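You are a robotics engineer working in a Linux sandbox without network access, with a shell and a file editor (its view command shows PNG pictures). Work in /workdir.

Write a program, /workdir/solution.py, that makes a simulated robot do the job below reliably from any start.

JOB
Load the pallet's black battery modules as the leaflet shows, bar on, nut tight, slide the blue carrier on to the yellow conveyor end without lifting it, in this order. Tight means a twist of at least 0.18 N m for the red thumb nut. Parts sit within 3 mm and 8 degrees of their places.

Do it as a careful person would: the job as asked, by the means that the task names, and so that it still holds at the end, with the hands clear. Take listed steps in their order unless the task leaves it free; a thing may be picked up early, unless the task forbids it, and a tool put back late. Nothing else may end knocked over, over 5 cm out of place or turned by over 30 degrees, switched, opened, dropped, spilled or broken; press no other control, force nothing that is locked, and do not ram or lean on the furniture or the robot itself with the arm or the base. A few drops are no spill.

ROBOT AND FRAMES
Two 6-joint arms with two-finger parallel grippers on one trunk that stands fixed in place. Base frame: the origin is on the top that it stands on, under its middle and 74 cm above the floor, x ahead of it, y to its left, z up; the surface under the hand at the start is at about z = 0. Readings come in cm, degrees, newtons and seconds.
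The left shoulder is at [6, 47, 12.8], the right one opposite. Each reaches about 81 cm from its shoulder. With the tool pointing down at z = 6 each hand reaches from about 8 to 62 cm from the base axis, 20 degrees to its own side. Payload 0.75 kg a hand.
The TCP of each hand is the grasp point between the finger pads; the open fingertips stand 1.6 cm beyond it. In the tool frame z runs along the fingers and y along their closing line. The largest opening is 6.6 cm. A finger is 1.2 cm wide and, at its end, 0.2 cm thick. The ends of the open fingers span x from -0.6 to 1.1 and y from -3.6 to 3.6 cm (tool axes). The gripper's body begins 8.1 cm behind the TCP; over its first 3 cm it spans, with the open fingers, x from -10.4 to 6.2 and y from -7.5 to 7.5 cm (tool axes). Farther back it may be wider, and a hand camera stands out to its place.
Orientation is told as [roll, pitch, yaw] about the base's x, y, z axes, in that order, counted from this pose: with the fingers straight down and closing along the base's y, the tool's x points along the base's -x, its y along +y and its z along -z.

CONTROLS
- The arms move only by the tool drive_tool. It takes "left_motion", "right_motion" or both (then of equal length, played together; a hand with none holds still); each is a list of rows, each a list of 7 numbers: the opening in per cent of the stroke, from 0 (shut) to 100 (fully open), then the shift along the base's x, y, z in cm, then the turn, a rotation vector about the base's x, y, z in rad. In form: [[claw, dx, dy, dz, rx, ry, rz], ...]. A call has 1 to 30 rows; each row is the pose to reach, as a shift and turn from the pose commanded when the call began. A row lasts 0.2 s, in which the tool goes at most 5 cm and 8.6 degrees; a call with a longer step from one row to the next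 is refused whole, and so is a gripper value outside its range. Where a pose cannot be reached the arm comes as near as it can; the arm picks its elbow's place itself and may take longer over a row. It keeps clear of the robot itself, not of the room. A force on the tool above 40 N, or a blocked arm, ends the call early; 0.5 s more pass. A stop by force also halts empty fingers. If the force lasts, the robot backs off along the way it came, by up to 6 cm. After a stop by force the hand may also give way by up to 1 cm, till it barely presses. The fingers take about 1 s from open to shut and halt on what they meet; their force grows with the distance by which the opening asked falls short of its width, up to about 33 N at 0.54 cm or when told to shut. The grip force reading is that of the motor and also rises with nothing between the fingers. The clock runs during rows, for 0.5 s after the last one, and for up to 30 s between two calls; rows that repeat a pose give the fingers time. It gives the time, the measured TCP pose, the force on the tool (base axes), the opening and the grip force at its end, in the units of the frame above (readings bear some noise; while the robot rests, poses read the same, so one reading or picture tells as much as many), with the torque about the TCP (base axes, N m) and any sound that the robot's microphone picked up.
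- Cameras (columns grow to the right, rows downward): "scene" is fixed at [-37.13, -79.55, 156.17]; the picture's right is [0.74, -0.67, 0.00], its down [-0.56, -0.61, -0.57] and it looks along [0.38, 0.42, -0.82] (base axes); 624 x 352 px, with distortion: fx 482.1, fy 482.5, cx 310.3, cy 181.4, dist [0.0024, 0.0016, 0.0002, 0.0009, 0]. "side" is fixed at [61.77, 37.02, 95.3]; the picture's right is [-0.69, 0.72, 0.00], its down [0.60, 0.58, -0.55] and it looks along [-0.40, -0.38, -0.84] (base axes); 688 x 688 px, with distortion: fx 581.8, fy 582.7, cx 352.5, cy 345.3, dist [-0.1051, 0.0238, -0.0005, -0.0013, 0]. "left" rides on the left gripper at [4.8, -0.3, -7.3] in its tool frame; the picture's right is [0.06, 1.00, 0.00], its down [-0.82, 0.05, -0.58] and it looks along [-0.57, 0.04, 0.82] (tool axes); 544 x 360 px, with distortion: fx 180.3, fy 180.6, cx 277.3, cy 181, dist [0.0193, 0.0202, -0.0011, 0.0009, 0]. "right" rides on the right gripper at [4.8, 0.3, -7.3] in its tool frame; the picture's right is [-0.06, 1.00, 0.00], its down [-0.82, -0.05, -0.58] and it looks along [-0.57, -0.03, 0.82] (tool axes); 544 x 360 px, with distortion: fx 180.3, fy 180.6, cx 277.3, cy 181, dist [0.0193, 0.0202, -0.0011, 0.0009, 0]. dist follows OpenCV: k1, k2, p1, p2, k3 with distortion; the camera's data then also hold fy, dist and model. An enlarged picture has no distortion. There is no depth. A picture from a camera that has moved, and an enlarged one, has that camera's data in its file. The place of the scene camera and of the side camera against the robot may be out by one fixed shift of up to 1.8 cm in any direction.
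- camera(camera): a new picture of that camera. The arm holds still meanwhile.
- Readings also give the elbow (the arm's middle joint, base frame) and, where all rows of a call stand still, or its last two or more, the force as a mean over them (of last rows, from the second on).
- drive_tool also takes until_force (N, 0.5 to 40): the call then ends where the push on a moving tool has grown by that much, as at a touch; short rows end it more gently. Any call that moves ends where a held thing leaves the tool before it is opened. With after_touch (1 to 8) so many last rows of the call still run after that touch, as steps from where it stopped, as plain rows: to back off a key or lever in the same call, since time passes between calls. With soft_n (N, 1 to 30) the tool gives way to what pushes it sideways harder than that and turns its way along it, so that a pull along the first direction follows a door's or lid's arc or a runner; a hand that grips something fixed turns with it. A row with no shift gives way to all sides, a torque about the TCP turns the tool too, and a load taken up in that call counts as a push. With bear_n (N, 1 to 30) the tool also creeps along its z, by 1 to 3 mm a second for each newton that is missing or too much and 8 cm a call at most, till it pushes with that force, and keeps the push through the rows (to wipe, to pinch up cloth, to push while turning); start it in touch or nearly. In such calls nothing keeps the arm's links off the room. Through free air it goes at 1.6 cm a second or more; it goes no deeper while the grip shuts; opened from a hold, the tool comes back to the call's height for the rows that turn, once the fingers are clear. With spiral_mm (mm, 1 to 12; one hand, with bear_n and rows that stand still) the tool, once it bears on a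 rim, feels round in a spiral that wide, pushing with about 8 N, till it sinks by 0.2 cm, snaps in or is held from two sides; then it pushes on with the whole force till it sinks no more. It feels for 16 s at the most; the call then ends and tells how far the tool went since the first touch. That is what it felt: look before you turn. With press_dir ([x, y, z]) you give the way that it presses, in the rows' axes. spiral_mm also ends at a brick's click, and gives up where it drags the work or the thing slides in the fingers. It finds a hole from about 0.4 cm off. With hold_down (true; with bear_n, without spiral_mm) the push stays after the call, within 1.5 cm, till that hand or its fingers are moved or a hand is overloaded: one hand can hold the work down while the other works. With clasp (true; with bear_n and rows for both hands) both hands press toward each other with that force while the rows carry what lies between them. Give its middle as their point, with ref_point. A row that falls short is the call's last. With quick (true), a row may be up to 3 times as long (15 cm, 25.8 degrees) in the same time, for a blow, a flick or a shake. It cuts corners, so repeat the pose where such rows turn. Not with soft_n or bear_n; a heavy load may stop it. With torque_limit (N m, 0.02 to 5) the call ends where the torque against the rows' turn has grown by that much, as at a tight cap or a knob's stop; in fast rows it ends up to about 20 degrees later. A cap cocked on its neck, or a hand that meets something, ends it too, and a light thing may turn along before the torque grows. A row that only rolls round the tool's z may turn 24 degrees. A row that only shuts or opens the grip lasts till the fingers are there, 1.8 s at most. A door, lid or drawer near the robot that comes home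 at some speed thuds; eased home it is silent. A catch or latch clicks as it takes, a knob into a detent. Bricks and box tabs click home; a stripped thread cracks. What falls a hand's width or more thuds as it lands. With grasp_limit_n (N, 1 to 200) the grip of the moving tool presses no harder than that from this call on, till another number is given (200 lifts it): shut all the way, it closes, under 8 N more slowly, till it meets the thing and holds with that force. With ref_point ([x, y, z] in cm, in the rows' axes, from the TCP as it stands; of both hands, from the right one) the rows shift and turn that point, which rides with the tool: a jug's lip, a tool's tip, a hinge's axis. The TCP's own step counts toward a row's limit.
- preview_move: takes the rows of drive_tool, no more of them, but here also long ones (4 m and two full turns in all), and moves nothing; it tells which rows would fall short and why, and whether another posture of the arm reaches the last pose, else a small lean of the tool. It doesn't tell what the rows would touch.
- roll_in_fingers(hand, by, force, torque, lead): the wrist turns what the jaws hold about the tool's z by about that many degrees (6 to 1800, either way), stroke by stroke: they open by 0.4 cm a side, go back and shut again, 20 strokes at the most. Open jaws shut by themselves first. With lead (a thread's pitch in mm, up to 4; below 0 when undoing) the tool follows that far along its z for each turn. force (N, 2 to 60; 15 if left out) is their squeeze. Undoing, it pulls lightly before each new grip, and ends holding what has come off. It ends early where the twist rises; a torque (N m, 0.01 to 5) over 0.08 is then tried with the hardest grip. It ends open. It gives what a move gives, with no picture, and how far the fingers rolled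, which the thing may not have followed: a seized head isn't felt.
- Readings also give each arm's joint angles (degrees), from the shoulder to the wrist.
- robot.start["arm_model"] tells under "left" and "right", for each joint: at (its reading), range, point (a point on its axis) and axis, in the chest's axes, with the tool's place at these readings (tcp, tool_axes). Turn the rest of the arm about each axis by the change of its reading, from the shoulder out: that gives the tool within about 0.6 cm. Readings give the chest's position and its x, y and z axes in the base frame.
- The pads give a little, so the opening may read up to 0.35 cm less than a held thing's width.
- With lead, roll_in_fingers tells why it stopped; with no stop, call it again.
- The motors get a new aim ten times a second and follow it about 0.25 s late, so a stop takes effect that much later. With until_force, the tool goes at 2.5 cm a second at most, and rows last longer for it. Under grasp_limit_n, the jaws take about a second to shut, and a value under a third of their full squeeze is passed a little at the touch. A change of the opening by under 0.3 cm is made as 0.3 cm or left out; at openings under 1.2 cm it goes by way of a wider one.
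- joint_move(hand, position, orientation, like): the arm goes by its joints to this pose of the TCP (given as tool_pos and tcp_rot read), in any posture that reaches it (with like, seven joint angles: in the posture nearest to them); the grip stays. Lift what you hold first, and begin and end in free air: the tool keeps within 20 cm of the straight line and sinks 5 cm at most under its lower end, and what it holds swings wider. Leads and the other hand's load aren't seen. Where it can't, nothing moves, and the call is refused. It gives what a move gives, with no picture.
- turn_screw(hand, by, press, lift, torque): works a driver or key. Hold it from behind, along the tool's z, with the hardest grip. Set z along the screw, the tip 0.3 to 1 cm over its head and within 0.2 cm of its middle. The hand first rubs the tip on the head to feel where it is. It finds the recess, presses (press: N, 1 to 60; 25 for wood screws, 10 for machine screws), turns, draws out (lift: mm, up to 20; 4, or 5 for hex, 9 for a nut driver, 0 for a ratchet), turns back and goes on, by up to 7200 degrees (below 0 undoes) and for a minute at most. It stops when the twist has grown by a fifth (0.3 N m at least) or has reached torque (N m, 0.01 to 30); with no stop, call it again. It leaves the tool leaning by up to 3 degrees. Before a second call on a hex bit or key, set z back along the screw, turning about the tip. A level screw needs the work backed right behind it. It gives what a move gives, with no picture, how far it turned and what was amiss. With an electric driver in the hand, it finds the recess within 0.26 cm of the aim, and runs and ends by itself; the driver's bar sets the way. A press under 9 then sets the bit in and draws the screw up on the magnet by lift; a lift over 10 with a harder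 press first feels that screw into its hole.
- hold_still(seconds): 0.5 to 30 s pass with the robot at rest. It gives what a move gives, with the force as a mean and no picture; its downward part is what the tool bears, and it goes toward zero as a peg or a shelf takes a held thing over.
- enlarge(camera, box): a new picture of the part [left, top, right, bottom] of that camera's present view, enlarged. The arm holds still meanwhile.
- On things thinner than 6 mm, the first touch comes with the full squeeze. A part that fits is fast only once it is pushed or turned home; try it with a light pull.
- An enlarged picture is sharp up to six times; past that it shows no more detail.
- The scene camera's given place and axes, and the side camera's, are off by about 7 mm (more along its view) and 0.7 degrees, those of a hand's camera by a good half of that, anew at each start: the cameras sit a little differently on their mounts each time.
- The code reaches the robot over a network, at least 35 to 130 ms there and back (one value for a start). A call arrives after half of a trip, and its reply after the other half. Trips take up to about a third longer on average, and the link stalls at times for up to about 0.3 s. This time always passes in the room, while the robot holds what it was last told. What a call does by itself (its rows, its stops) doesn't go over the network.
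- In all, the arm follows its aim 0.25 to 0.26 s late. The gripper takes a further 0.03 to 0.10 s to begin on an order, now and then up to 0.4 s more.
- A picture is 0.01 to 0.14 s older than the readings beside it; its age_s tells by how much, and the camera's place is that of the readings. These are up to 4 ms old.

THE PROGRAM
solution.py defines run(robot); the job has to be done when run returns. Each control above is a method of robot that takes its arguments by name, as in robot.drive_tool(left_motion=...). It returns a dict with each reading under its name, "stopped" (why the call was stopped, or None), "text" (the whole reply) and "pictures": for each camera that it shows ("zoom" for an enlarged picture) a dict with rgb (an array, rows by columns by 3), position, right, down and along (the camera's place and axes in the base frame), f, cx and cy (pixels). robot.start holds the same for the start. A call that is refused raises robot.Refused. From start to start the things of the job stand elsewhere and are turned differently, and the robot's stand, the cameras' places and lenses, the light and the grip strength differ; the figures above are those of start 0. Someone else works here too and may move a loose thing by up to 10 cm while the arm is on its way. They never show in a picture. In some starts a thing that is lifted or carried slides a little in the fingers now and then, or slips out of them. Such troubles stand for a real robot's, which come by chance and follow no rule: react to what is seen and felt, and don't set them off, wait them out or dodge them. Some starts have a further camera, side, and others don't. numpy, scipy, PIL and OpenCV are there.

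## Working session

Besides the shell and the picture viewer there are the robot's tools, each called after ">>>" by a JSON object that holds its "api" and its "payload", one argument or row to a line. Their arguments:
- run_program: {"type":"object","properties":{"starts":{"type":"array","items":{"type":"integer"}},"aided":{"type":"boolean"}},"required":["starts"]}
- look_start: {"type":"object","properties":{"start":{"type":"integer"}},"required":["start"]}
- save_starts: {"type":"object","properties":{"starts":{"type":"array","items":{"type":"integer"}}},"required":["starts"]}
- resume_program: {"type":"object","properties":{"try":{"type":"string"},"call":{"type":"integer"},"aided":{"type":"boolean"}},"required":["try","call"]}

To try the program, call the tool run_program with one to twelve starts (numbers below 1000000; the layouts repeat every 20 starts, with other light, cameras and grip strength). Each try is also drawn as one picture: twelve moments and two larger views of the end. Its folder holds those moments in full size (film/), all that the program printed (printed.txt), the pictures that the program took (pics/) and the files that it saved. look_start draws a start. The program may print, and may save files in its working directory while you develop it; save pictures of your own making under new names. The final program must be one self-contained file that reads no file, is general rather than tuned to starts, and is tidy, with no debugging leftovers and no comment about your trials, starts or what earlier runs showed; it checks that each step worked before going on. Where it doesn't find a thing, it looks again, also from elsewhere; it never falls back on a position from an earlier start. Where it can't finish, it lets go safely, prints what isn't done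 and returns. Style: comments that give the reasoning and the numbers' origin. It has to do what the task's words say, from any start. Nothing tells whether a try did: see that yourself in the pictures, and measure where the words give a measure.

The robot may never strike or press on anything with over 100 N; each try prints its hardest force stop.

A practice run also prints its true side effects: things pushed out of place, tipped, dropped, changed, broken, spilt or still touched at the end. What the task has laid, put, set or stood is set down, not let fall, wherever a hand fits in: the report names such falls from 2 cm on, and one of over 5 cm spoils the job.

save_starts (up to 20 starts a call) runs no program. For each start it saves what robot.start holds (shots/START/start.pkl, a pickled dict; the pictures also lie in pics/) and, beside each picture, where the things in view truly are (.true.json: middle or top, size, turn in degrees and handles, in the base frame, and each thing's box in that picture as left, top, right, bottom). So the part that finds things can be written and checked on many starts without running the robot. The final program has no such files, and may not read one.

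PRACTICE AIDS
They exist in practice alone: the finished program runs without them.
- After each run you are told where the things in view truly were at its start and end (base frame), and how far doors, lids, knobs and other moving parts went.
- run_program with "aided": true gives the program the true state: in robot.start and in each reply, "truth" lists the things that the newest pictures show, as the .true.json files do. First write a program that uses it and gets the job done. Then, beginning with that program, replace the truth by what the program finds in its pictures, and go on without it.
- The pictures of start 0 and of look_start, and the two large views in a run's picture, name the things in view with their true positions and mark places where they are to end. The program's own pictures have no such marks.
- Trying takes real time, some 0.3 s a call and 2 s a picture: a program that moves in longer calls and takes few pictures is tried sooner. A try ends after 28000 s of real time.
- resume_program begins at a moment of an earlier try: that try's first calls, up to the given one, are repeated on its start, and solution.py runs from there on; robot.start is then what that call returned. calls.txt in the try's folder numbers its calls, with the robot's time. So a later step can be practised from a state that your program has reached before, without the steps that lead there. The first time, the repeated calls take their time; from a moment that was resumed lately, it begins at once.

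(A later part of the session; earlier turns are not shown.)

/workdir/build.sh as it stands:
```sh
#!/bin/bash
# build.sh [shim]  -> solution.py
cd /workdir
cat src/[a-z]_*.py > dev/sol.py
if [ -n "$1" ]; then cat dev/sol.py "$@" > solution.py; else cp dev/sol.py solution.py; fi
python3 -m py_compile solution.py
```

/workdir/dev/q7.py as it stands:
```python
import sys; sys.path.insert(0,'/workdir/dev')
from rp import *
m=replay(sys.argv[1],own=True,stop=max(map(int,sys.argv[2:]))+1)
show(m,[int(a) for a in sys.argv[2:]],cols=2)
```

```bash
cd /workdir && cut -c1-230 runs/015_start46/log.txt | head -75; python3 dev/q7.py 015_start46 $(grep -E "see_held bar|see_stud" runs/015_start46/log.txt | head -4 | cut -c2-4) > /dev/null
```

```text
[  1] move l t=262 to [25.02 41.02 27.  ] h-0.0 t0.0 err [-0.14 -0.01  0.22] 0.3deg F[ 2.8 -0.9  2.6] w6.59
[  2] move r t=264 to [ 33.73 -30.98  32.  ] h30.0 t15.0 err [ 0.1   0.1  -0.31] 0.7deg F[-3.8 -2.1 -2.7] w5.5
[  4] move r t=267 to [ 37.97 -11.42  31.66] h-9.0 t18.0 err [ 0.11  0.14 -0.27] 0.5deg F[-3.2 -7.4 -5.1] w6.59
[  5] note bar 45/0.25 40/0.75 40/0.75 4/0.24 66/0.37 40/0.67 40/0.67 66/0.37
        [ 48.46 -13.37   6.1 ] h-8.2 t0.0| err [-0.14  0.13  0.1 ] trueyaw -9 tilt 0
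[  6] move r t=272 to [ 48.43 -13.54   9.73] h81.8 t18.0 err [-0.06 -0.26 -0.4 ] 0.5deg F[0.9 0.8 2.3] w5.89
[  7] note bar 24/0.36 23/0.37 25/0.34 25/0.26 25/0.26 25/0.26 25/0.26 25/0.26
        [ 48.33 -13.35   6.09] h-8.2 t0.0| err [-0.27  0.15  0.09] trueyaw -9 tilt 0
[  8] move r t=274 to [ 48.3  -13.52   6.31] h81.8 t18.0 err [0.18 0.18 0.11] 0.2deg F[ 1.  -0.4  2.1] w5.89
[  9] move r t=275 to [ 48.3  -13.52   6.31] h81.8 t18.0 err [-0.18 -0.08 -0.51] 0.3deg F[ 5.8  3.4 -1.7] w5.89
[ 10] move r t=276 to [ 48.3  -13.52   6.31] h81.8 t18.0 err [-0.15 -0.02 -0.14] 0.5deg F[-1.1 -0.8 -2.9] w5.89
[ 11] move r t=277 to [ 48.3  -13.52   6.31] h81.8 t18.0 err [ 0.06 -0.11 -0.1 ] 0.3deg F[ 0.5  0.8 -2.6] w5.89
[ 12] move r t=278 to [ 48.3  -13.52   6.31] h81.8 t18.0 err [ 0.05 -0.02 -0.01] 0.2deg F[ 0.9  1.  -1.8] w5.89
[ 13] grip r 4.1 -> 4.96 f22.3
[ 14] move r t=283 to [26.98  4.28 19.5 ] h90.2 t17.9 err [-0.03 -0.09 -0.11] 0.2deg F[-3.4 -6.7 -3.4] w4.96
[ 15] see_held bar 125/1.00 125/1.00 48/1.00 71/0.53 69/0.52 125/1.00 125/1.00 48/1.00 [26.87  4.36 19.17] h0.3 t0.2 inhand [-0.07 -0.06  0.28] d[ 0.05 -0.12  0.02] [ 0.2 -0.1 -0. ] | err [-0.33  0.06 -0.03] trueyaw 0 tilt 0
[ 16] see_stud 48/1.00 True [32.21  3.97  7.05] h0.4 t0.0| err [-0.29  0.17 -0.05] trueyaw 0 tilt 0
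[ 17] move r t=285 to [32.15  3.81 19.23] h90.2 t17.8 err [ 0.11 -0.08  0.02] 0.3deg F[-5.1 -7.2 -4.2] w4.96
[ 18] move r t=286 to [32.15  3.81 18.43] h90.2 t17.8 err [-0.06 -0.03 -0.14] 0.5deg F[4.2 7.  0.5] w4.96
[ 19] move r t=288 to [32.15  3.81 14.97] h90.2 t17.8 err [0.12 0.16 0.31] 0.5deg F[3.3 6.4 4. ] w4.96
[ 20] move r t=289 to [32.15  3.81 14.42] h90.2 t17.8 err [0.11 0.1  0.88] 1.3deg F[4.9 7.4 7.2] w4.96
[ 21] move r t=290 to [32.15  3.81 13.82] h90.2 t17.8 err [0.13 0.34 1.45] 2.0deg F[ 3.1  3.8 17.7] w4.96
[ 22] see_held bar 119/0.95 121/0.97 44/0.92 102/0.82 83/0.67 119/0.95 121/0.97 44/0.92 [32.2   4.31 15.04] h0.3 t0.1 inhand [-0.05 -0.07  0.23] d[ 0.02 -0.01 -0.04] [-0.8  1.8  0.3] | err [-0.3   0.01  0.04] trueyaw 0 tilt 0
[ 23] move r t=291 to [32.13  4.18 15.25] h90.1 t19.7 err [ 0.13 -0.01  0.03] 0.1deg F[ 0.3 -1.9  5.4] w4.96
[ 24] grip r 5.9 -> 5.98 f0.0
[ 25] move r t=294 to [32.13  4.24 17.99] h90.3 t19.7 err [-0.13 -0.02 -0.2 ] 0.3deg F[-4.8 -7.5 -2.2] w5.98
[ 26] move r t=298 to [ 36.93 -38.7   32.  ] h15.0 t15.0 err [-0.29 -0.06 -0.03] 0.1deg F[ 0.6 -0.3 -2.4] w5.98
[ 28] move r t=300 to [ 43.97 -29.59  29.87] h-0.0 t0.0 err [ 0.16  0.12 -0.35] 0.5deg F[-5.4 -1.6 -4.1] w6.56
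[ 29] note nut 42/0.58 36/0.50 31/0.43 23/0.32 30/0.42 21/0.29 29/0.40 25/0.35
        [ 46.04 -29.63   6.36] h0.0 t0.0| err [-0.06  0.17 -0.04] trueyaw -9 tilt 0
[ 30] move r t=303 to [ 46.04 -29.63  10.06] h40.0 t0.0 err [-0.09 -0.13 -0.28] 0.3deg F[0.5 1.2 1.8] w3.87
[ 31] note nut 15/0.21 16/0.22 16/0.22 72/1.00 72/1.00 10/0.22 12/0.17
        [ 45.97 -29.62   6.54] h-0.0 t0.0| err [-0.13  0.18  0.14] trueyaw -9 tilt 0
[ 32] move r t=304 to [ 45.97 -29.62   7.14] h40.0 t0.0 err [ 0.05 -0.06 -0.02] 0.3deg F[0.2 0.8 1.1] w3.87
[ 33] grip r 2.1 -> 2.82 f25.7
[ 34] move r t=310 to [15.05 -3.06 20.27] h40.2 t0.2 err [-0.11  0.06 -0.32] 0.3deg F[-1.9 -6.4 -2.9] w2.82
[ 35] see_held nut 72/1.00 72/1.00 12/0.18 72/1.00 72/1.00 [14.93 -2.95 19.09] h0.1 t3.9 inhand [-0.04 -0.04  0.88] d[-0.04 -0.12  0.29] [-0.2  3.7  0. ] | err [-0.2   0.02  0.09] trueyaw -6 tilt 4
[ 36] move r t=312 to [14.9  -3.03  3.78] h40.2 t3.5 err [-0.05 -0.15 -0.38] 0.6deg F[-0.3  1.3  1.6] w2.82
[ 37] move r t=313 to [14.9  -3.03  1.93] h40.2 t3.5 err [-0.03  0.05  0.41] 0.3deg F[ 0.8 -0.9 15.1] w2.82
[ 38] move r t=314 to [14.87 -2.97  2.33] h40.1 t3.7 err [ 0. -0. -0.] 0.1deg F[ 1.1  3.  12.2] w2.82
[ 39] grip r 3.9 -> 3.81 f0.2
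[ 40] move r t=317 to [14.76 -3.23  4.49] h40.1 t3.4 err [-0.16 -0.18 -0.45] 0.9deg F[-0.1  0.1 -2.4] w3.81
[ 41] move r t=321 to [ 25.02 -40.98  27.  ] h-0.0 t0.0 err [-0.28 -0.1   0.11] 0.4deg F[ 1.1  0.9 -2.1] w3.81
[ 42] move l t=326 to [14.97 -2.94  5.16] h-40.1 t0.0 err [-0.12 -0.06 -0.27] 0.5deg F[-0.8 -0.3  1.4] w3.81
[ 43] note nut 72/1.00 72/1.00 7/0.10 10/0.15
        [14.93 -2.72  1.26] h0.0 t0.0| err [-0.17  0.18 -0.14] trueyaw -6 tilt 0
[ 44] move l t=327 to [14.93 -2.72  1.86] h-40.1 t0.0 err [ 0.11  0.05 -0.09] 0.1deg F[ 0.4 -0.4  1.5] w3.81
[ 45] move l t=328 to [14.93 -2.72  1.86] h-40.1 t0.0 err [-0.01  0.03  0.03] 0.3deg F[-0.5  2.   0.3] w3.81
[ 46] grip l 2.1 -> 2.88 f25.9
[ 47] move l t=333 to [33.59  2.85 20.32] h-39.5 t0.3 err [-0.01  0.3  -0.23] 0.3deg F[-4.6  6.4 -3. ] w2.88
[ 48] see_held nut 71/0.99 70/0.97 16/0.22 71/0.99 70/0.97 [33.72  3.25 19.46] h0.7 t0.7 inhand [-0.11  0.15  0.64] d[-0.08  0.16  0.01] [-0.4  0.2 -0. ] | err [-0.28  0.06  0.06] trueyaw -4 tilt 1
[ 49] see_stud 48/1.00 True [32.23  4.38  7.05] h0.4 t0.0| err [-0.27  0.08 -0.05] trueyaw 0 tilt 0
[ 50] move l t=335 to [32.05  4.34 19.33] h-39.5 t0.4 err [ 0.1  -0.31 -0.47] 0.6deg F[ 4.9 -7.1  1.9] w2.85
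[ 51] move l t=336 to [32.05  4.34 18.98] h-39.5 t0.4 err [0.07 0.02 0.07] 0.3deg F[ 4.2 -7.1  2. ] w2.85
[ 52] move l t=337 to [32.05  4.34 18.98] h-39.5 t0.4 err [ 0.02 -0.01  0.09] 0.2deg F[ 1.7 -4.8  0.2] w2.85
[ 53] move l t=338 to [32.05  4.34 17.53] h-39.5 t0.4 err [ 0.02 -0.03  0.29] 0.6deg F[ 4.3 -8.   3.4] w2.85
[ 54] move l t=339 to [32.05  4.34 16.98] h-39.5 t0.4 err [ 0.04 -0.07  0.81] 1.2deg F[ 0.8 -3.4 18.7] w2.85
[ 55] see_held nut 72/1.00 72/1.00 13/0.20 72/1.00 72/1.00 [32.2   4.34 17.18] h0.2 t0.1 inhand [-0.14  0.14  0.63] d[-0.02 -0.   -0.01] [-0.3  1.1 -0. ] | err [-0.3   0.14  0.08] trueyaw -4 tilt 0
[ 56] move l t=340 to [32.    4.32 17.8 ] h-39.7 t1.2 err [ 0.08 -0.06 -0.01] 0.2deg F[ 3.  -2.7 14.4] w2.85
[ 57] grip l 3.9 -> 3.87 f0.0
[ 58] move l t=343 to [31.92  4.33 18.33] h-39.8 t0.9 err [-0.08  0.09 -0.35] 0.3deg F[-3.4  5.9 -2.2] w3.87
[ 59] roll -133 t=345 wrist -150 F[-0.5 -0.1  1. ] T0.0 w3.87
[ 60] see_nut 72/1.00 72/1.00 18/0.25 72/1.00 72/1.00 [32.14  4.19 17.24] h0.2 t0.0| err [-0.36 -0.01  0.14] trueyaw -4 tilt 0
[ 61] move l t=346 to [32.14  4.19 17.84] h93.1 t0.0 err [-0.03 -0.1  -0.35] 0.5deg F[-3.5  5.9 -2.8] w3.87
[ 62] grip l 2.1 -> 2.88 f21.6
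[ 63] roll 300 t=351 wrist 150 F[ 3.4 -3.   4.5] T0.04 w2.88
[ 64] grip l 3.9 -> 3.87 f0.1
[ 65] move l t=353 to [32.1   4.09 18.14] h153.4 t0.8 err [-0.01  0.01 -0.35] 0.2deg F[-3.9  5.4 -1.5] w3.87
[ 66] roll -300 t=357 wrist -150 F[ 1.  -0.9  0.3] T-0.02 w3.87
[ 67] see_nut 69/0.96 69/0.96 13/0.19 69/0.96 69/0.96 [32.15  4.11 17.14] h0.2 t0.0| err [-0.35 -0.09  0.14] trueyaw 56 tilt 0
[ 68] move l t=358 to [32.15  4.11 17.74] h93.1 t0.0 err [-0.1  -0.02 -0.77] 0.6deg F[ 4.4 -7.1  1.8] w3.87
[ 69] move l t=359 to [32.15  4.11 17.74] h93.1 t0.0 err [-0.12  0.02 -0.42] 0.6deg F[ 0.7 -0.5 -2.5] w3.87
[ 70] move l t=360 to [32.15  4.11 17.74] h93.1 t0.0 err [0.02 0.05 0.04] 0.2deg F[-0.3 -0.4 -2.4] w3.87
[ 71] grip l 2.1 -> 2.88 f21.2
[ 72] roll 299 t=366 wrist 150 F[-0.5  0.4 -3.3] T0.05 w2.88
```

View /workdir/v/a.png

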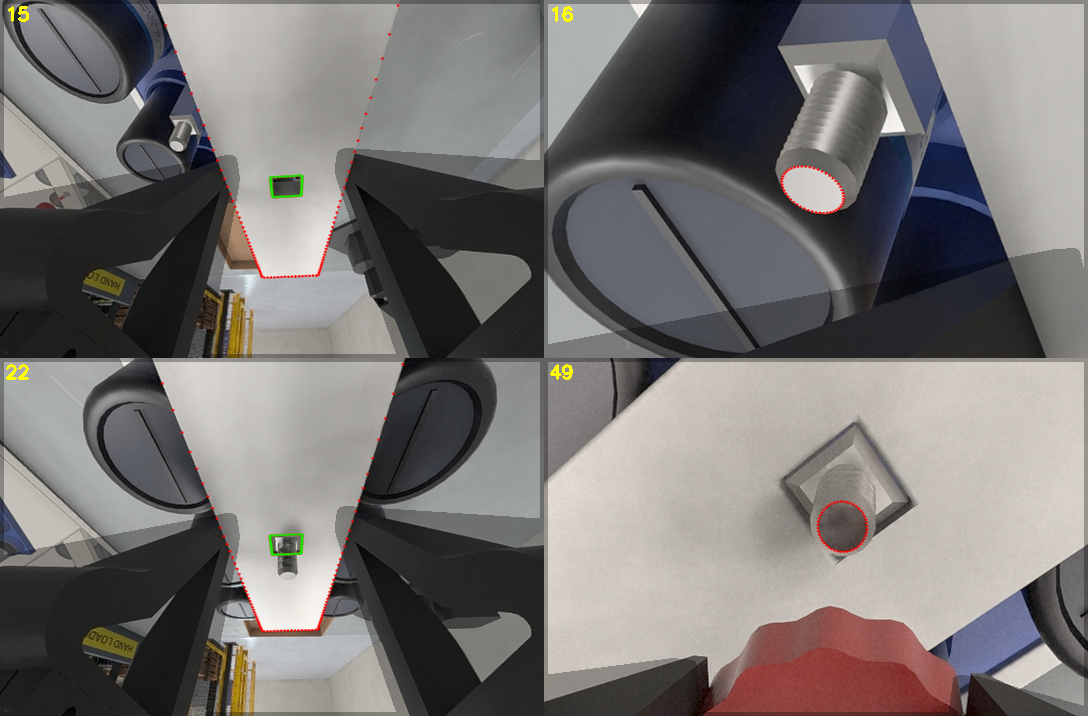

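```bash
cd /workdir && ./build.sh dev/shim.py
```

```text
(no output)
```

>>> {"api": "run_program", "payload": {
  "starts": [57,63,67,69,71,72,73,74,75,76,78,79],
  "aided": true
}}

```text
start 57: the program ran to its end; ended at 646 s after 366 calls; force stops 0; side effects: none; picture: runs/016_start57/film.png
truly, at the start (base frame, cm): compact battery module middle [26.1, 28.7, 8.3], turned -117.0 degrees; compact battery module middle [25.0, 22.0, 8.3], turned -68.0 degrees; compact battery module middle [23.6, 15.5, 8.3], turned -136.0 degrees; compact battery module middle [22.4, 8.7, 8.3], turned -103.0 degrees; compact battery module middle [17.3, 30.2, 8.3], turned -86.0 degrees; compact battery module middle [16.0, 23.6, 8.3], turned -95.0 degrees; compact battery module middle [15.0, 16.9, 8.3], turned -117.0 degrees; compact battery module middle [13.9, 10.1, 8.3], turned -127.0 degrees; hold-down bar middle [47.4, -29.3, 5.5], turned -86.0 degrees; red thumb nut middle [48.5, -45.8, 5.7], turned -86.0 degrees; blue carrier middle [32.5, -15.2, 10.4], turned -90.0 degrees; shallow cardboard tray middle [20.0, 19.5, 5.0], turned -100.0 degrees; quarter pallet middle [20.0, 19.5, 1.8], turned -100.0 degrees; conveyor roller middle [32.5, -29.3, 3.0], turned to 0.0 degrees (shut 0.0, open 360.0); conveyor roller middle [32.5, -34.3, 3.0], turned to 0.0 degrees (shut 0.0, open 360.0); conveyor roller middle [32.5, -39.4, 3.0], turned to 0.0 degrees (shut 0.0, open 360.0)
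truly, at the end (base frame, cm): compact battery module middle [28.4, -45.3, 9.7], turned -90.0 degrees; compact battery module middle [36.5, -38.8, 9.7], turned -90.0 degrees; compact battery module middle [36.4, -51.9, 9.7], turned -90.0 degrees; compact battery module middle [36.6, -58.5, 9.7], turned -90.0 degrees; compact battery module middle [28.4, -38.7, 9.7], turned -90.0 degrees; compact battery module middle [28.5, -51.9, 9.7], turned -90.0 degrees; compact battery module middle [28.6, -58.5, 9.7], turned -91.0 degrees; compact battery module middle [36.5, -45.2, 9.7], turned -90.0 degrees; hold-down bar middle [32.5, -48.6, 14.5], turned -90.0 degrees; red thumb nut middle [32.5, -48.6, 15.7], turned -122.0 degrees; blue carrier middle [32.5, -48.6, 10.4], turned -90.0 degrees; conveyor roller middle [32.5, -39.4, 3.0], turned to 1022.4 degrees (shut 0.0, open 360.0); conveyor roller middle [32.5, -44.4, 3.0], turned to 792.3 degrees (shut 0.0, open 360.0); conveyor roller middle [32.5, -34.3, 3.0], turned to 1207.3 degrees (shut 0.0, open 360.0); conveyor roller middle [32.5, -49.5, 3.0], turned to 561.2 degrees (shut 0.0, open 360.0); conveyor roller middle [32.5, -29.3, 3.0], turned to 1209.4 degrees (shut 0.0, open 360.0)
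truly, parts that move: conveyor roller turns from 0 (shut) to 360 (open) degrees: 0 at the start, 0 to 1209.4 on the way, 1209.4 at the end; conveyor roller turns from 0 (shut) to 360 (open) degrees: 0 at the start, 0 to 1207.3 on the way, 1207.3 at the end; conveyor roller turns from 0 (shut) to 360 (open) degrees: 0 at the start, 0 to 1022.5 on the way, 1022.4 at the end; conveyor roller turns from 0 (shut) to 360 (open) degrees: 0 at the start, 0 to 792.3 on the way, 792.3 at the end; conveyor roller turns from 0 (shut) to 360 (open) degrees: 0 at the start, 0 to 561.2 on the way, 561.2 at the end; conveyor roller turns from 0 (shut) to 360 (open) degrees: -0 at the start, -9.2 to 6.2 on the way, 2.3 at the end; conveyor roller turns from 0 (shut) to 360 (open) degrees: -0 at the start, -0 to 20.9 on the way, 20.9 at the end; conveyor roller turns from 0 (shut) to 360 (open) degrees: -0 at the start, -0 to 20.9 on the way, 20.9 at the end
Calibrated on 10 pictures, with a misfit of 1.3 sigma.
The nut is down on the bar, and tight with 0.28 N m.
The carrier stands on the yellow end, against the stop.

start 63: the program ran to its end; ended at 558 s after 324 calls; force stops 0; side effects: none; picture: runs/016_start63/film.png
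truly, at the start (base frame, cm): compact battery module middle [41.3, 40.9, 8.3], turned -130.0 degrees; compact battery module middle [38.8, 34.7, 8.3], turned -81.0 degrees; compact battery module middle [35.9, 28.6, 8.3], turned -149.0 degrees; compact battery module middle [33.2, 22.3, 8.3], turned -116.0 degrees; compact battery module middle [33.0, 44.4, 8.3], turned -99.0 degrees; compact battery module middle [30.3, 38.2, 8.3], turned -108.0 degrees; compact battery module middle [27.8, 31.9, 8.3], turned -130.0 degrees; compact battery module middle [25.2, 25.6, 8.3], turned -140.0 degrees; hold-down bar middle [44.7, -27.3, 5.5], turned -90.0 degrees; red thumb nut middle [44.8, -43.8, 5.7], turned -90.0 degrees; blue carrier middle [27.5, -0.2, 10.4], turned -90.0 degrees; conveyor roller middle [27.5, -44.6, 3.0], turned to 0.0 degrees (shut 0.0, open 360.0); conveyor roller middle [27.5, -39.5, 3.0], turned to 0.0 degrees (shut 0.0, open 360.0); shallow cardboard tray middle [33.2, 33.3, 5.0], turned -113.0 degrees; conveyor roller middle [27.5, -34.5, 3.0], turned to 0.0 degrees (shut 0.0, open 360.0); quarter pallet middle [33.2, 33.3, 1.8], turned -113.0 degrees
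truly, at the end (base frame, cm): compact battery module middle [23.3, -30.3, 9.7], turned -89.0 degrees; compact battery module middle [23.4, -43.6, 9.7], turned -90.0 degrees; compact battery module middle [31.4, -30.3, 9.7], turned -89.0 degrees; compact battery module middle [31.3, -43.5, 9.7], turned -89.0 degrees; compact battery module middle [23.4, -23.8, 9.7], turned -90.0 degrees; compact battery module middle [23.4, -37.0, 9.7], turned -90.0 degrees; compact battery module middle [31.3, -23.7, 9.7], turned -90.0 degrees; compact battery module middle [31.3, -36.9, 9.7], turned -90.0 degrees; hold-down bar middle [27.3, -33.6, 14.5], turned -90.0 degrees; red thumb nut middle [27.4, -33.6, 15.7], turned 176.0 degrees; blue carrier middle [27.3, -33.6, 10.4], turned -90.0 degrees; conveyor roller middle [27.5, -39.5, 3.0], turned to 330.5 degrees (shut 0.0, open 360.0); conveyor roller middle [27.5, -44.6, 3.0], turned to 99.1 degrees (shut 0.0, open 360.0); conveyor roller middle [27.5, -34.5, 3.0], turned to 562.0 degrees (shut 0.0, open 360.0); shallow cardboard tray middle [33.2, 33.3, 5.0], turned -113.0 degrees; conveyor roller middle [27.5, -29.4, 3.0], turned to 793.0 degrees (shut 0.0, open 360.0)
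truly, parts that move: conveyor roller turns from 0 (shut) to 360 (open) degrees: 0 at the start, 0 to 99.1 on the way, 99.1 at the end; conveyor roller turns from 0 (shut) to 360 (open) degrees: 0 at the start, 0 to 330.5 on the way, 330.5 at the end; conveyor roller turns from 0 (shut) to 360 (open) degrees: 0 at the start, 0 to 562 on the way, 562 at the end; conveyor roller turns from 0 (shut) to 360 (open) degrees: 0 at the start, 0 to 793 on the way, 793 at the end; conveyor roller turns from 0 (shut) to 360 (open) degrees: 0 at the start, 0 to 1024.1 on the way, 1024.1 at the end; conveyor roller turns from 0 (shut) to 360 (open) degrees: 0 at the start, -0.3 to 34 on the way, 33.2 at the end; conveyor roller turns from 0 (shut) to 360 (open) degrees: 0 at the start, 0 to 0 on the way, 0 at the end; conveyor roller turns from 0 (shut) to 360 (open) degrees: -0 at the start, -0 to 51.1 on the way, 51.1 at the end
Calibrated on 10 pictures, with a misfit of 0.9 sigma.
The nut is down on the bar, and tight with 0.28 N m.
The carrier stands on the yellow end, against the stop.

start 67: the simulator could not run this start; take another

start 69: the simulator could not run this start; take another

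start 71: the program ran to its end; ended at 572 s after 335 calls; force stops 0; side effects: none; picture: runs/016_start71/film.png
truly, at the start (base frame, cm): compact battery module middle [38.9, 46.0, 8.3], turned -115.0 degrees; compact battery module middle [38.0, 39.3, 8.3], turned -67.0 degrees; compact battery module middle [36.7, 32.7, 8.3], turned -134.0 degrees; compact battery module middle [35.7, 25.9, 8.3], turned -102.0 degrees; compact battery module middle [30.0, 47.3, 8.3], turned -84.0 degrees; compact battery module middle [28.9, 40.6, 8.3], turned -94.0 degrees; compact battery module middle [28.1, 33.9, 8.3], turned -116.0 degrees; compact battery module middle [27.1, 27.1, 8.3], turned -126.0 degrees; hold-down bar middle [40.2, -26.9, 5.5], turned -88.0 degrees; red thumb nut middle [40.9, -43.4, 5.7], turned -88.0 degrees; blue carrier middle [27.5, -0.2, 10.4], turned -90.0 degrees; shallow cardboard tray middle [33.0, 36.6, 5.0], turned -98.0 degrees; quarter pallet middle [33.0, 36.6, 1.8], turned -98.0 degrees; conveyor roller middle [27.5, -44.6, 3.0], turned to 0.0 degrees (shut 0.0, open 360.0); conveyor roller middle [27.5, -39.5, 3.0], turned to 0.0 degrees (shut 0.0, open 360.0); conveyor roller middle [27.5, -34.5, 3.0], turned to 0.0 degrees (shut 0.0, open 360.0)
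truly, at the end (base frame, cm): compact battery module middle [23.4, -23.7, 9.7], turned -90.0 degrees; compact battery module middle [23.4, -36.9, 9.7], turned -90.0 degrees; compact battery module middle [31.5, -30.3, 9.7], turned -90.0 degrees; compact battery module middle [31.5, -43.5, 9.7], turned -90.0 degrees; compact battery module middle [23.4, -30.2, 9.7], turned -90.0 degrees; compact battery module middle [23.5, -43.5, 9.7], turned -90.0 degrees; compact battery module middle [31.5, -23.7, 9.7], turned -90.0 degrees; compact battery module middle [31.5, -36.9, 9.7], turned -90.0 degrees; hold-down bar middle [27.4, -33.6, 14.5], turned -90.0 degrees; red thumb nut middle [27.4, -33.6, 15.7], turned -66.0 degrees; blue carrier middle [27.4, -33.6, 10.4], turned -90.0 degrees; conveyor roller middle [27.5, -39.5, 3.0], turned to 331.6 degrees (shut 0.0, open 360.0); conveyor roller middle [27.5, -44.6, 3.0], turned to 101.4 degrees (shut 0.0, open 360.0); shallow cardboard tray middle [33.0, 36.6, 5.0], turned -98.0 degrees; conveyor roller middle [27.5, -34.5, 3.0], turned to 563.4 degrees (shut 0.0, open 360.0); conveyor roller middle [27.5, -29.4, 3.0], turned to 794.3 degrees (shut 0.0, open 360.0)
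truly, parts that move: conveyor roller turns from 0 (shut) to 360 (open) degrees: 0 at the start, 0 to 101.5 on the way, 101.4 at the end; conveyor roller turns from 0 (shut) to 360 (open) degrees: 0 at the start, 0 to 331.7 on the way, 331.6 at the end; conveyor roller turns from 0 (shut) to 360 (open) degrees: 0 at the start, 0 to 563.5 on the way, 563.4 at the end; conveyor roller turns from 0 (shut) to 360 (open) degrees: 0 at the start, 0 to 794.3 on the way, 794.3 at the end; conveyor roller turns from 0 (shut) to 360 (open) degrees: 0 at the start, 0 to 824.6 on the way, 824.6 at the end; conveyor roller turns from 0 (shut) to 360 (open) degrees: 0 at the start, 0 to 12.9 on the way, 4.2 at the end; conveyor roller turns from 0 (shut) to 360 (open) degrees: 0 at the start, 0 to 0 on the way, 0 at the end; conveyor roller turns from 0 (shut) to 360 (open) degrees: 29.4 at the start, 17.4 to 39.9 on the way, 39.6 at the end
Calibrated on 10 pictures, with a misfit of 0.6 sigma.
The nut is down on the bar, and tight with 0.27 N m.
The carrier stands on the yellow end, against the stop.

start 72: the program ran to its end; ended at 476 s after 288 calls; force stops 0; side effects: none; picture: runs/016_start72/film.png
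truly, at the start (base frame, cm): compact battery module middle [35.4, 36.0, 8.3], turned -98.0 degrees; compact battery module middle [36.4, 29.3, 8.3], turned -50.0 degrees; compact battery module middle [37.2, 22.6, 8.3], turned -117.0 degrees; compact battery module middle [38.1, 15.8, 8.3], turned -85.0 degrees; compact battery module middle [26.5, 34.7, 8.3], turned -67.0 degrees; compact battery module middle [27.4, 27.9, 8.3], turned -77.0 degrees; compact battery module middle [28.5, 21.3, 8.3], turned -99.0 degrees; compact battery module middle [29.6, 14.5, 8.3], turned -109.0 degrees; hold-down bar middle [49.8, -37.9, 5.5], turned -99.0 degrees; red thumb nut middle [47.2, -54.1, 5.7], turned -99.0 degrees; blue carrier middle [32.5, -10.2, 10.4], turned -90.0 degrees; shallow cardboard tray middle [32.4, 25.3, 5.0], turned -82.0 degrees; quarter pallet middle [32.4, 25.3, 1.8], turned -82.0 degrees; conveyor roller middle [32.5, -24.3, 3.0], turned to 0.0 degrees (shut 0.0, open 360.0); conveyor roller middle [32.5, -29.3, 3.0], turned to 0.0 degrees (shut 0.0, open 360.0); conveyor roller middle [32.5, -34.4, 3.0], turned to 0.0 degrees (shut 0.0, open 360.0)
truly, at the end (base frame, cm): compact battery module middle [28.6, -6.8, 9.7], turned -90.0 degrees; compact battery module middle [36.5, -0.1, 9.7], turned -89.0 degrees; compact battery module middle [36.6, -6.8, 9.7], turned -90.0 degrees; compact battery module middle [14.6, -9.9, 2.3], turned -1.0 degrees; compact battery module middle [28.6, -13.4, 9.7], turned -89.0 degrees; compact battery module middle [28.6, -20.1, 9.7], turned -90.0 degrees; compact battery module middle [36.5, -13.3, 9.7], turned -90.0 degrees; compact battery module middle [36.7, -20.0, 9.7], turned -90.0 degrees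; hold-down bar middle [49.8, -37.9, 5.5], turned -99.0 degrees; red thumb nut middle [47.2, -54.1, 5.7], turned -99.0 degrees; blue carrier middle [32.5, -10.1, 10.4], turned -90.0 degrees; conveyor roller middle [32.5, -39.4, 3.0], turned to 0.0 degrees (shut 0.0, open 360.0); conveyor roller middle [32.5, -44.5, 3.0], turned to 0.0 degrees (shut 0.0, open 360.0); conveyor roller middle [32.5, -34.4, 3.0], turned to 0.0 degrees (shut 0.0, open 360.0); conveyor roller middle [32.5, -49.5, 3.0], turned to 0.0 degrees (shut 0.0, open 360.0); conveyor roller middle [32.5, -29.3, 3.0], turned to 0.0 degrees (shut 0.0, open 360.0)
truly, parts that move: conveyor roller turns from 0 (shut) to 360 (open) degrees: 0 at the start, 0 to 0 on the way, 0 at the end; conveyor roller turns from 0 (shut) to 360 (open) degrees: 0 at the start, 0 to 0 on the way, 0 at the end; conveyor roller turns from 0 (shut) to 360 (open) degrees: 0 at the start, 0 to 0 on the way, 0 at the end; conveyor roller turns from 0 (shut) to 360 (open) degrees: 0 at the start, 0 to 0 on the way, 0 at the end; conveyor roller turns from 0 (shut) to 360 (open) degrees: 0 at the start, 0 to 0 on the way, 0 at the end; conveyor roller turns from 0 (shut) to 360 (open) degrees: 0 at the start, 0 to 0 on the way, 0 at the end; conveyor roller turns from 0 (shut) to 360 (open) degrees: -0 at the start, -0 to -0 on the way, -0 at the end; conveyor roller turns from 0 (shut) to 360 (open) degrees: 0 at the start, 0 to 0 on the way, 0 at the end
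Calibrated on 10 pictures, with a misfit of 0.7 sigma.
The module: it slipped out of the fingers.
Stopped: no module is to be seen. Not done: loading the modules, putting the bar on, tightening the nut, sliding the carrier.

start 73: the simulator could not run this start; take another

start 74: the simulator could not run this start; take another

start 75: the program ran to its end; ended at 633 s after 363 calls; force stops 0; side effects: none; picture: runs/016_start75/film.png
truly, at the start (base frame, cm): compact battery module middle [20.7, 31.6, 8.3], turned -92.0 degrees; compact battery module middle [22.5, 25.0, 8.3], turned -44.0 degrees; compact battery module middle [23.9, 18.4, 8.3], turned -111.0 degrees; compact battery module middle [25.5, 11.8, 8.3], turned -79.0 degrees; compact battery module middle [12.0, 29.3, 8.3], turned -61.0 degrees; compact battery module middle [13.6, 22.7, 8.3], turned -71.0 degrees; compact battery module middle [15.5, 16.2, 8.3], turned -93.0 degrees; compact battery module middle [17.2, 9.6, 8.3], turned -103.0 degrees; hold-down bar middle [43.0, -29.4, 5.5], turned -89.0 degrees; red thumb nut middle [43.3, -45.9, 5.7], turned -89.0 degrees; blue carrier middle [27.5, -15.2, 10.4], turned -90.0 degrees; conveyor roller middle [27.5, -29.3, 3.0], turned to 0.0 degrees (shut 0.0, open 360.0); shallow cardboard tray middle [18.9, 20.6, 5.0], turned -75.0 degrees; conveyor roller middle [27.5, -34.3, 3.0], turned to 0.0 degrees (shut 0.0, open 360.0); quarter pallet middle [18.9, 20.6, 1.8], turned -75.0 degrees; conveyor roller middle [27.5, -39.4, 3.0], turned to 0.0 degrees (shut 0.0, open 360.0)
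truly, at the end (base frame, cm): compact battery module middle [23.5, -38.7, 9.7], turned -90.0 degrees; compact battery module middle [23.5, -51.9, 9.7], turned -90.0 degrees; compact battery module middle [31.5, -45.3, 9.7], turned -90.0 degrees; compact battery module middle [31.5, -58.6, 9.7], turned -90.0 degrees; compact battery module middle [23.5, -45.3, 9.7], turned -90.0 degrees; compact battery module middle [23.4, -58.5, 9.7], turned -90.0 degrees; compact battery module middle [31.5, -38.7, 9.7], turned -90.0 degrees; compact battery module middle [31.5, -51.9, 9.7], turned -90.0 degrees; hold-down bar middle [27.5, -48.6, 14.5], turned -90.0 degrees; red thumb nut middle [27.4, -48.6, 15.7], turned 170.0 degrees; blue carrier middle [27.4, -48.6, 10.4], turned -90.0 degrees; conveyor roller middle [27.5, -39.4, 3.0], turned to 1021.4 degrees (shut 0.0, open 360.0); conveyor roller middle [27.5, -44.4, 3.0], turned to 791.3 degrees (shut 0.0, open 360.0); conveyor roller middle [27.5, -34.3, 3.0], turned to 1202.4 degrees (shut 0.0, open 360.0); conveyor roller middle [27.5, -49.5, 3.0], turned to 560.1 degrees (shut 0.0, open 360.0); conveyor roller middle [27.5, -29.3, 3.0], turned to 1204.5 degrees (shut 0.0, open 360.0)
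truly, parts that move: conveyor roller turns from 0 (shut) to 360 (open) degrees: 0 at the start, 0 to 1204.5 on the way, 1204.5 at the end; conveyor roller turns from 0 (shut) to 360 (open) degrees: 0 at the start, 0 to 1202.4 on the way, 1202.4 at the end; conveyor roller turns from 0 (shut) to 360 (open) degrees: 0 at the start, 0 to 1021.5 on the way, 1021.4 at the end; conveyor roller turns from 0 (shut) to 360 (open) degrees: 0 at the start, 0 to 791.3 on the way, 791.3 at the end; conveyor roller turns from 0 (shut) to 360 (open) degrees: 0 at the start, 0 to 560.2 on the way, 560.1 at the end; conveyor roller turns from 0 (shut) to 360 (open) degrees: -0 at the start, -1 to 5 on the way, 5 at the end; conveyor roller turns from 0 (shut) to 360 (open) degrees: -0 at the start, -9.3 to -0 on the way, -3.2 at the end; conveyor roller turns from 0 (shut) to 360 (open) degrees: -0 at the start, -0 to 7.1 on the way, 7.1 at the end
Calibrated on 10 pictures, with a misfit of 0.8 sigma.
The nut is down on the bar, and tight with 0.31 N m.
The carrier stands on the yellow end, against the stop.

start 76: the program ran to its end; ended at 676 s after 362 calls; force stops 0; side effects: none; picture: runs/016_start76/film.png
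truly, at the start (base frame, cm): compact battery module middle [29.9, 29.7, 8.3], turned -119.0 degrees; compact battery module middle [28.5, 23.0, 8.3], turned -71.0 degrees; compact battery module middle [26.8, 16.5, 8.3], turned -138.0 degrees; compact battery module middle [25.2, 9.8, 8.3], turned -106.0 degrees; compact battery module middle [21.1, 31.6, 8.3], turned -88.0 degrees; compact battery module middle [19.6, 25.0, 8.3], turned -98.0 degrees; compact battery module middle [18.3, 18.4, 8.3], turned -120.0 degrees; compact battery module middle [16.8, 11.7, 8.3], turned -130.0 degrees; hold-down bar middle [48.9, -40.3, 5.5], turned -89.0 degrees; red thumb nut middle [49.2, -56.8, 5.7], turned -89.0 degrees; blue carrier middle [32.5, -15.2, 10.4], turned -90.0 degrees; shallow cardboard tray middle [23.3, 20.7, 5.0], turned -103.0 degrees; quarter pallet middle [23.3, 20.7, 1.8], turned -103.0 degrees; conveyor roller middle [32.5, -29.3, 3.0], turned to 0.0 degrees (shut 0.0, open 360.0); conveyor roller middle [32.5, -34.3, 3.0], turned to 0.0 degrees (shut 0.0, open 360.0); conveyor roller middle [32.5, -39.4, 3.0], turned to 0.0 degrees (shut 0.0, open 360.0)
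truly, at the end (base frame, cm): compact battery module middle [28.4, -45.2, 9.7], turned -89.0 degrees; compact battery module middle [36.5, -38.7, 9.7], turned -90.0 degrees; compact battery module middle [36.4, -45.2, 9.7], turned -90.0 degrees; compact battery module middle [36.4, -58.5, 9.7], turned -90.0 degrees; compact battery module middle [28.5, -38.7, 9.7], turned -90.0 degrees; compact battery module middle [28.4, -51.8, 9.7], turned -90.0 degrees; compact battery module middle [28.5, -58.4, 9.7], turned -90.0 degrees; compact battery module middle [36.4, -51.8, 9.7], turned -90.0 degrees; hold-down bar middle [32.4, -48.6, 14.5], turned -90.0 degrees; red thumb nut middle [32.4, -48.6, 15.7], turned -123.0 degrees; blue carrier middle [32.4, -48.6, 10.4], turned -90.0 degrees; conveyor roller middle [32.5, -39.4, 3.0], turned to 1024.0 degrees (shut 0.0, open 360.0); conveyor roller middle [32.5, -44.4, 3.0], turned to 792.5 degrees (shut 0.0, open 360.0); conveyor roller middle [32.5, -34.3, 3.0], turned to 1204.9 degrees (shut 0.0, open 360.0); conveyor roller middle [32.5, -49.5, 3.0], turned to 561.5 degrees (shut 0.0, open 360.0); conveyor roller middle [32.5, -29.3, 3.0], turned to 1206.6 degrees (shut 0.0, open 360.0)
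truly, parts that move: conveyor roller turns from 0 (shut) to 360 (open) degrees: 0 at the start, 0 to 1206.6 on the way, 1206.6 at the end; conveyor roller turns from 0 (shut) to 360 (open) degrees: 0 at the start, 0 to 1204.9 on the way, 1204.9 at the end; conveyor roller turns from 0 (shut) to 360 (open) degrees: 0 at the start, 0 to 1024 on the way, 1024 at the end; conveyor roller turns from 0 (shut) to 360 (open) degrees: 0 at the start, 0 to 792.5 on the way, 792.5 at the end; conveyor roller turns from 0 (shut) to 360 (open) degrees: 0 at the start, 0 to 561.5 on the way, 561.5 at the end; conveyor roller turns from 0 (shut) to 360 (open) degrees: -0 at the start, -4 to 0.3 on the way, 0.3 at the end; conveyor roller turns from 0 (shut) to 360 (open) degrees: -0 at the start, -9.2 to -0 on the way, -4.9 at the end; conveyor roller turns from 0 (shut) to 360 (open) degrees: -0 at the start, -3.9 to 0.4 on the way, 0.4 at the end
Calibrated on 10 pictures, with a misfit of 0.6 sigma.
The nut is down on the bar, and tight with 0.27 N m.
The carrier stands on the yellow end, against the stop.

start 78: the simulator could not run this start; take another

start 79: the program ran to its end; ended at 633 s after 359 calls; force stops 0; side effects: none; picture: runs/016_start79/film.png
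truly, at the start (base frame, cm): compact battery module middle [50.3, 36.9, 8.3], turned -111.0 degrees; compact battery module middle [49.9, 30.1, 8.3], turned -62.0 degrees; compact battery module middle [49.2, 23.4, 8.3], turned -130.0 degrees; compact battery module middle [48.6, 16.6, 8.3], turned -98.0 degrees; compact battery module middle [41.4, 37.5, 8.3], turned -80.0 degrees; compact battery module middle [40.8, 30.7, 8.3], turned -89.0 degrees; compact battery module middle [40.5, 24.0, 8.3], turned -111.0 degrees; compact battery module middle [40.0, 17.1, 8.3], turned -122.0 degrees; hold-down bar middle [48.9, -16.9, 5.5], turned -87.0 degrees; red thumb nut middle [49.8, -33.4, 5.7], turned -87.0 degrees; blue carrier middle [32.5, -5.2, 10.4], turned -90.0 degrees; shallow cardboard tray middle [45.1, 27.0, 5.0], turned -94.0 degrees; quarter pallet middle [45.1, 27.0, 1.8], turned -94.0 degrees; conveyor roller middle [32.5, -19.3, 3.0], turned to 0.0 degrees (shut 0.0, open 360.0); conveyor roller middle [32.5, -24.3, 3.0], turned to 0.0 degrees (shut 0.0, open 360.0); conveyor roller middle [32.5, -29.4, 3.0], turned to 0.0 degrees (shut 0.0, open 360.0)
truly, at the end (base frame, cm): compact battery module middle [28.5, 4.6, 9.7], turned -91.0 degrees; compact battery module middle [28.5, -8.7, 9.7], turned -90.0 degrees; compact battery module middle [36.5, 4.5, 9.7], turned -90.0 degrees; compact battery module middle [36.5, -8.7, 9.7], turned -90.0 degrees; compact battery module middle [28.6, -2.1, 9.7], turned -90.0 degrees; compact battery module middle [28.6, -15.3, 9.7], turned -90.0 degrees; compact battery module middle [36.6, -2.1, 9.7], turned -90.0 degrees; compact battery module middle [36.5, -15.3, 9.7], turned -90.0 degrees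; hold-down bar middle [32.6, -5.4, 14.5], turned -90.0 degrees; red thumb nut middle [28.9, -2.0, 15.2], turned 33.0 degrees; blue carrier middle [32.5, -5.4, 10.4], turned -90.0 degrees; conveyor roller middle [32.5, -19.3, 3.0], turned to 0.0 degrees (shut 0.0, open 360.0); conveyor roller middle [32.5, -24.3, 3.0], turned to 0.0 degrees (shut 0.0, open 360.0); conveyor roller middle [32.5, -29.4, 3.0], turned to 0.0 degrees (shut 0.0, open 360.0); bar rest middle [49.1, -20.9, 2.5], turned -87.0 degrees; conveyor roller middle [32.5, -34.4, 3.0], turned to 0.0 degrees (shut 0.0, open 360.0)
truly, parts that move: conveyor roller turns from 0 (shut) to 360 (open) degrees: 0 at the start, 0 to 0 on the way, 0 at the end; conveyor roller turns from 0 (shut) to 360 (open) degrees: 0 at the start, 0 to 0 on the way, 0 at the end; conveyor roller turns from 0 (shut) to 360 (open) degrees: 0 at the start, 0 to 0 on the way, 0 at the end; conveyor roller turns from 0 (shut) to 360 (open) degrees: 0 at the start, 0 to 0 on the way, 0 at the end; conveyor roller turns from 0 (shut) to 360 (open) degrees: 0 at the start, 0 to 0 on the way, 0 at the end; conveyor roller turns from 0 (shut) to 360 (open) degrees: 0 at the start, 0 to 0 on the way, 0 at the end; conveyor roller turns from 0 (shut) to 360 (open) degrees: 0 at the start, 0 to 0 on the way, 0 at the end; conveyor roller turns from 0 (shut) to 360 (open) degrees: -0 at the start, -4.3 to 10 on the way, 10 at the end
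Calibrated on 10 pictures, with a misfit of 0.9 sigma.
The nut: it isn't on the stud.
The nut: the arm doesn't reach that far.
The nut: the arm doesn't reach that far.
The nut: the arm doesn't reach that far.
The nut: the arm doesn't reach that far.
The nut: the arm doesn't reach that far.
The nut: the arm doesn't reach that far.
The nut: the arm doesn't reach that far.
The nut: the arm doesn't reach that far.
The nut: the arm doesn't reach that far.
The nut: the arm doesn't reach that far.
The nut: the arm doesn't reach that far.
Stopped: the nut couldn't be brought to its place. Not done: tightening the nut, sliding the carrier.
The hands couldn't be taken clear: the arm doesn't reach that far.
```

```bash
cd /workdir; ls runs | grep 016; grep -n -B4 -A8 "left the tool" runs/016_start72/log.txt | cut -c1-200; echo; awk '/^\[/{n=substr($0,2,3)+0} n>=0' runs/016_start79/log.txt | grep -n -B42 -A6 "isn't on the stud" | cut -c1-230
```

```text
016_start57
016_start63
016_start67
016_start69
016_start71
016_start72
016_start73
016_start74
016_start75
016_start76
016_start78
016_start79
97-[ 80] move r t=119 to [14.86 -2.73  7.78] h90.0 t0.0 err [ 0.25 -0.04 -0.06] 0.1deg F[0.  1.3 1.5] w5.48
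98-[ 81] move r t=120 to [14.86 -2.73  7.78] h90.0 t0.0 err [-0.11 -0.21 -0.1 ] 0.5deg F[ 0.1 -1.7 -0.3] w5.48
99-[ 82] move r t=120 to [14.86 -2.73  7.78] h90.0 t0.0 err [-0.06 -0.05  0.03] 0.3deg F[-1.1 -5.5 -1.1] w5.48
100-[ 83] grip r 3.7 -> 4.52 f27.1
101:[ 84] STOPPED drive_tool stopped in row 7 (right hand): the held thing left the tool; the commanded pose is now the measured one
102-[ 84]    text: heard: thud
103-[ 84] PRINT The module: it slipped out of the fingers.
104-[ 85] grip r 5.5 -> 5.48 f0.1
105-[ 86] move r t=126 to [16.18 -3.36 25.55] h89.8 t0.4 err [-0.03  0.09 -0.  ] 0.2deg F[0.9 3.8 2.5] w6.58
106-[ 87] renew_command r unsure False slack [ 0.01  0.4  -0.07  0.02 -0.08  0.01]
107-[ 88] move r t=131 to [15.78 -3.33 30.48] h-0.0 t0.0 err [-0.04  0.09 -0.39] 0.5deg F[-1.9 -7.9 -5.3] w6.58
108-[ 89] note module 51/0.71 45/0.62 57/0.79 50/0.69 41/0.76 30/0.56 25/0.35 40/0.56
109-[ 90] move r t=132 to [ 4.78 -3.33 30.48] h-0.0 t0.0 err [ 0.01  0.13 -0.04] 0.5deg F[ 0.8  2.3 -1.4] w6.58

354-[304] move r t=528 to [33.4  -5.21 19.16] h-92.9 t0.5 err [-0.02 -0.01 -0.25] 0.3deg F[-3.4 -4.9 -2.1] w3.83
355-[305] roll -300 t=532 wrist -150 F[1.4 1.5 2.1] T0.01 w3.83
356-[306] see_nut 66/0.92 66/0.92 14/0.20 66/0.92 66/0.92 [33.23 -5.16 17.31] h0.0 t0.0| err [ 0.73 -0.16  0.21] trueyaw 189 tilt 0
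357-[307] move r t=534 to [33.23 -5.16 17.91] h-153.3 t0.0 err [ 0.08 -0.03 -0.57] 0.5deg F[4.7 7.3 1.6] w3.83
358-[308] move r t=535 to [33.23 -5.16 17.91] h-153.3 t0.0 err [-0.02  0.   -0.26] 0.2deg F[ 0.5 -1.  -3.6] w3.83
359-[309] grip r 2.1 -> 2.84 f26.5
360-[310] roll 299 t=541 wrist 150 F[3.5 1.7 2.2] T0.0 w2.84
361-[311] grip r 3.9 -> 3.83 f0.1
362-[312] move r t=544 to [33.24 -5.15 19.37] h-92.4 t0.4 err [-0.03  0.05 -0.46] 0.2deg F[-5.  -6.7 -3.5] w3.83
363-[313] roll -300 t=548 wrist -150 F[0.4 0.9 1.8] T0.02 w3.83
364-[314] see_nut 64/0.89 64/0.89 13/0.18 64/0.89 64/0.89 [33.25 -5.16 17.33] h0.0 t0.0| err [ 0.75 -0.16  0.23] trueyaw 251 tilt 0
365-[315] move r t=549 to [33.25 -5.16 17.93] h-153.1 t0.0 err [-0.07 -0.04 -0.55] 0.5deg F[4.  7.2 1.5] w3.83
366-[316] move r t=551 to [33.25 -5.16 17.93] h-153.1 t0.0 err [-0.06 -0.03 -0.14] 0.5deg F[-1.2 -2.  -2.5] w3.83
367-[317] grip r 2.1 -> 2.81 f32.8
368-[318] roll 300 t=557 wrist 150 F[ 0.1 -1.7  0.4] T0.01 w2.81
369-[319] grip r 3.9 -> 3.8 f0.0
370-[320] move r t=560 to [33.47 -5.35 19.06] h-93.0 t0.2 err [ 0.    0.05 -0.39] 0.3deg F[-3.  -6.2 -3.5] w3.8
371-[321] roll -300 t=564 wrist -150 F[-0.7 -0.5 -2. ] T-0.02 w3.8
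372-[322] see_nut 66/0.92 66/0.92 9/0.14 66/0.92 66/0.92 [33.22 -5.17 17.33] h0.0 t0.0| err [ 0.72 -0.17  0.23] trueyaw -49 tilt 0
373-[323] move r t=566 to [33.22 -5.17 17.93] h-153.7 t0.0 err [ 0.05  0.02 -0.65] 0.6deg F[5.1 7.4 1.8] w3.8
374-[324] move r t=567 to [33.22 -5.17 17.93] h-153.7 t0.0 err [ 0.01 -0.   -0.09] 0.1deg F[ 1.2  2.4 -1. ] w3.8
375-[325] grip r 2.1 -> 2.81 f26.6
376-[326] roll 299 t=572 wrist 150 F[3.7 4.9 2. ] T-0.01 w2.81
377-[327] grip r 3.9 -> 3.83 f0.0
378-[328] move r t=576 to [33.4  -5.38 19.27] h-92.9 t0.2 err [-0.03 -0.03 -0.43] 0.3deg F[-4.  -6.8 -2.9] w3.83
379-[329] roll -300 t=580 wrist -150 F[-1.9 -2.2 -0.4] T0.0 w3.83
380-[330] see_nut 64/0.89 64/0.89 8/0.12 64/0.89 64/0.89 [33.23 -5.17 17.34] h0.0 t0.0| err [ 0.73 -0.17  0.24] trueyaw 12 tilt 0
381-[331] move r t=582 to [33.23 -5.17 17.94] h-153.6 t0.0 err [ 0.04  0.03 -0.56] 0.4deg F[4.6 7.2 1.6] w3.83
382-[332] move r t=583 to [33.23 -5.17 17.94] h-153.6 t0.0 err [ 0.02  0.01 -0.12] 0.2deg F[ 1.1  1.4 -1.3] w3.83
383-[333] grip r 2.1 -> 2.81 f26.6
384-[334] roll 300 t=589 wrist 150 F[4.6 5.5 1.9] T-0.03 w2.81
385-[335] grip r 3.9 -> 3.83 f0.1
386-[336] move r t=594 to [33.39 -5.37 19.3 ] h-93.1 t0.4 err [-0.01 -0.   -0.33] 0.2deg F[-4.6 -6.5 -2.8] w3.83
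387-[337] roll -300 t=597 wrist -150 F[0.6 1.7 1.2] T0.0 w3.83
388-[338] see_nut 65/0.90 65/0.90 11/0.17 65/0.90 65/0.90 [33.24 -5.17 17.33] h0.0 t0.0| err [ 0.74 -0.17  0.23] trueyaw 73 tilt 0
389-[339] move r t=599 to [33.24 -5.17 17.93] h-153.7 t0.0 err [ 0.06  0.04 -0.66] 0.5deg F[3.4 6.6 0.6] w3.83
390-[340] move r t=600 to [33.24 -5.17 17.93] h-153.7 t0.0 err [-0.01  0.02 -0.25] 0.1deg F[ 0.2 -0.2 -2.9] w3.83
391-[341] grip r 2.1 -> 2.81 f26.3
392-[342] roll 299 t=606 wrist 150 F[3.5 6.6 1.2] T-0.02 w2.81
393-[343] grip r 3.9 -> 3.83 f0.1
394-[344] move r t=609 to [33.3  -5.12 19.54] h-92.6 t0.8 err [-0.06  0.03 -0.33] 0.2deg F[-4.1 -6.9 -3.1] w3.83
395-[345] roll -300 t=613 wrist -150 F[2.5 4.2 1.6] T-0.05 w3.83
396:[346] PRINT The nut: it isn't on the stud.
397-[347] grip r 3.9 -> 3.83 f0.0
398-[347] PRINT The nut: the arm doesn't reach that far.
399-[348] grip r 3.9 -> 3.83 f0.1
400-[348] PRINT The nut: the arm doesn't reach that far.
401-[349] grip r 3.9 -> 3.83 f0.1
402-[349] PRINT The nut: the arm doesn't reach that far.
```

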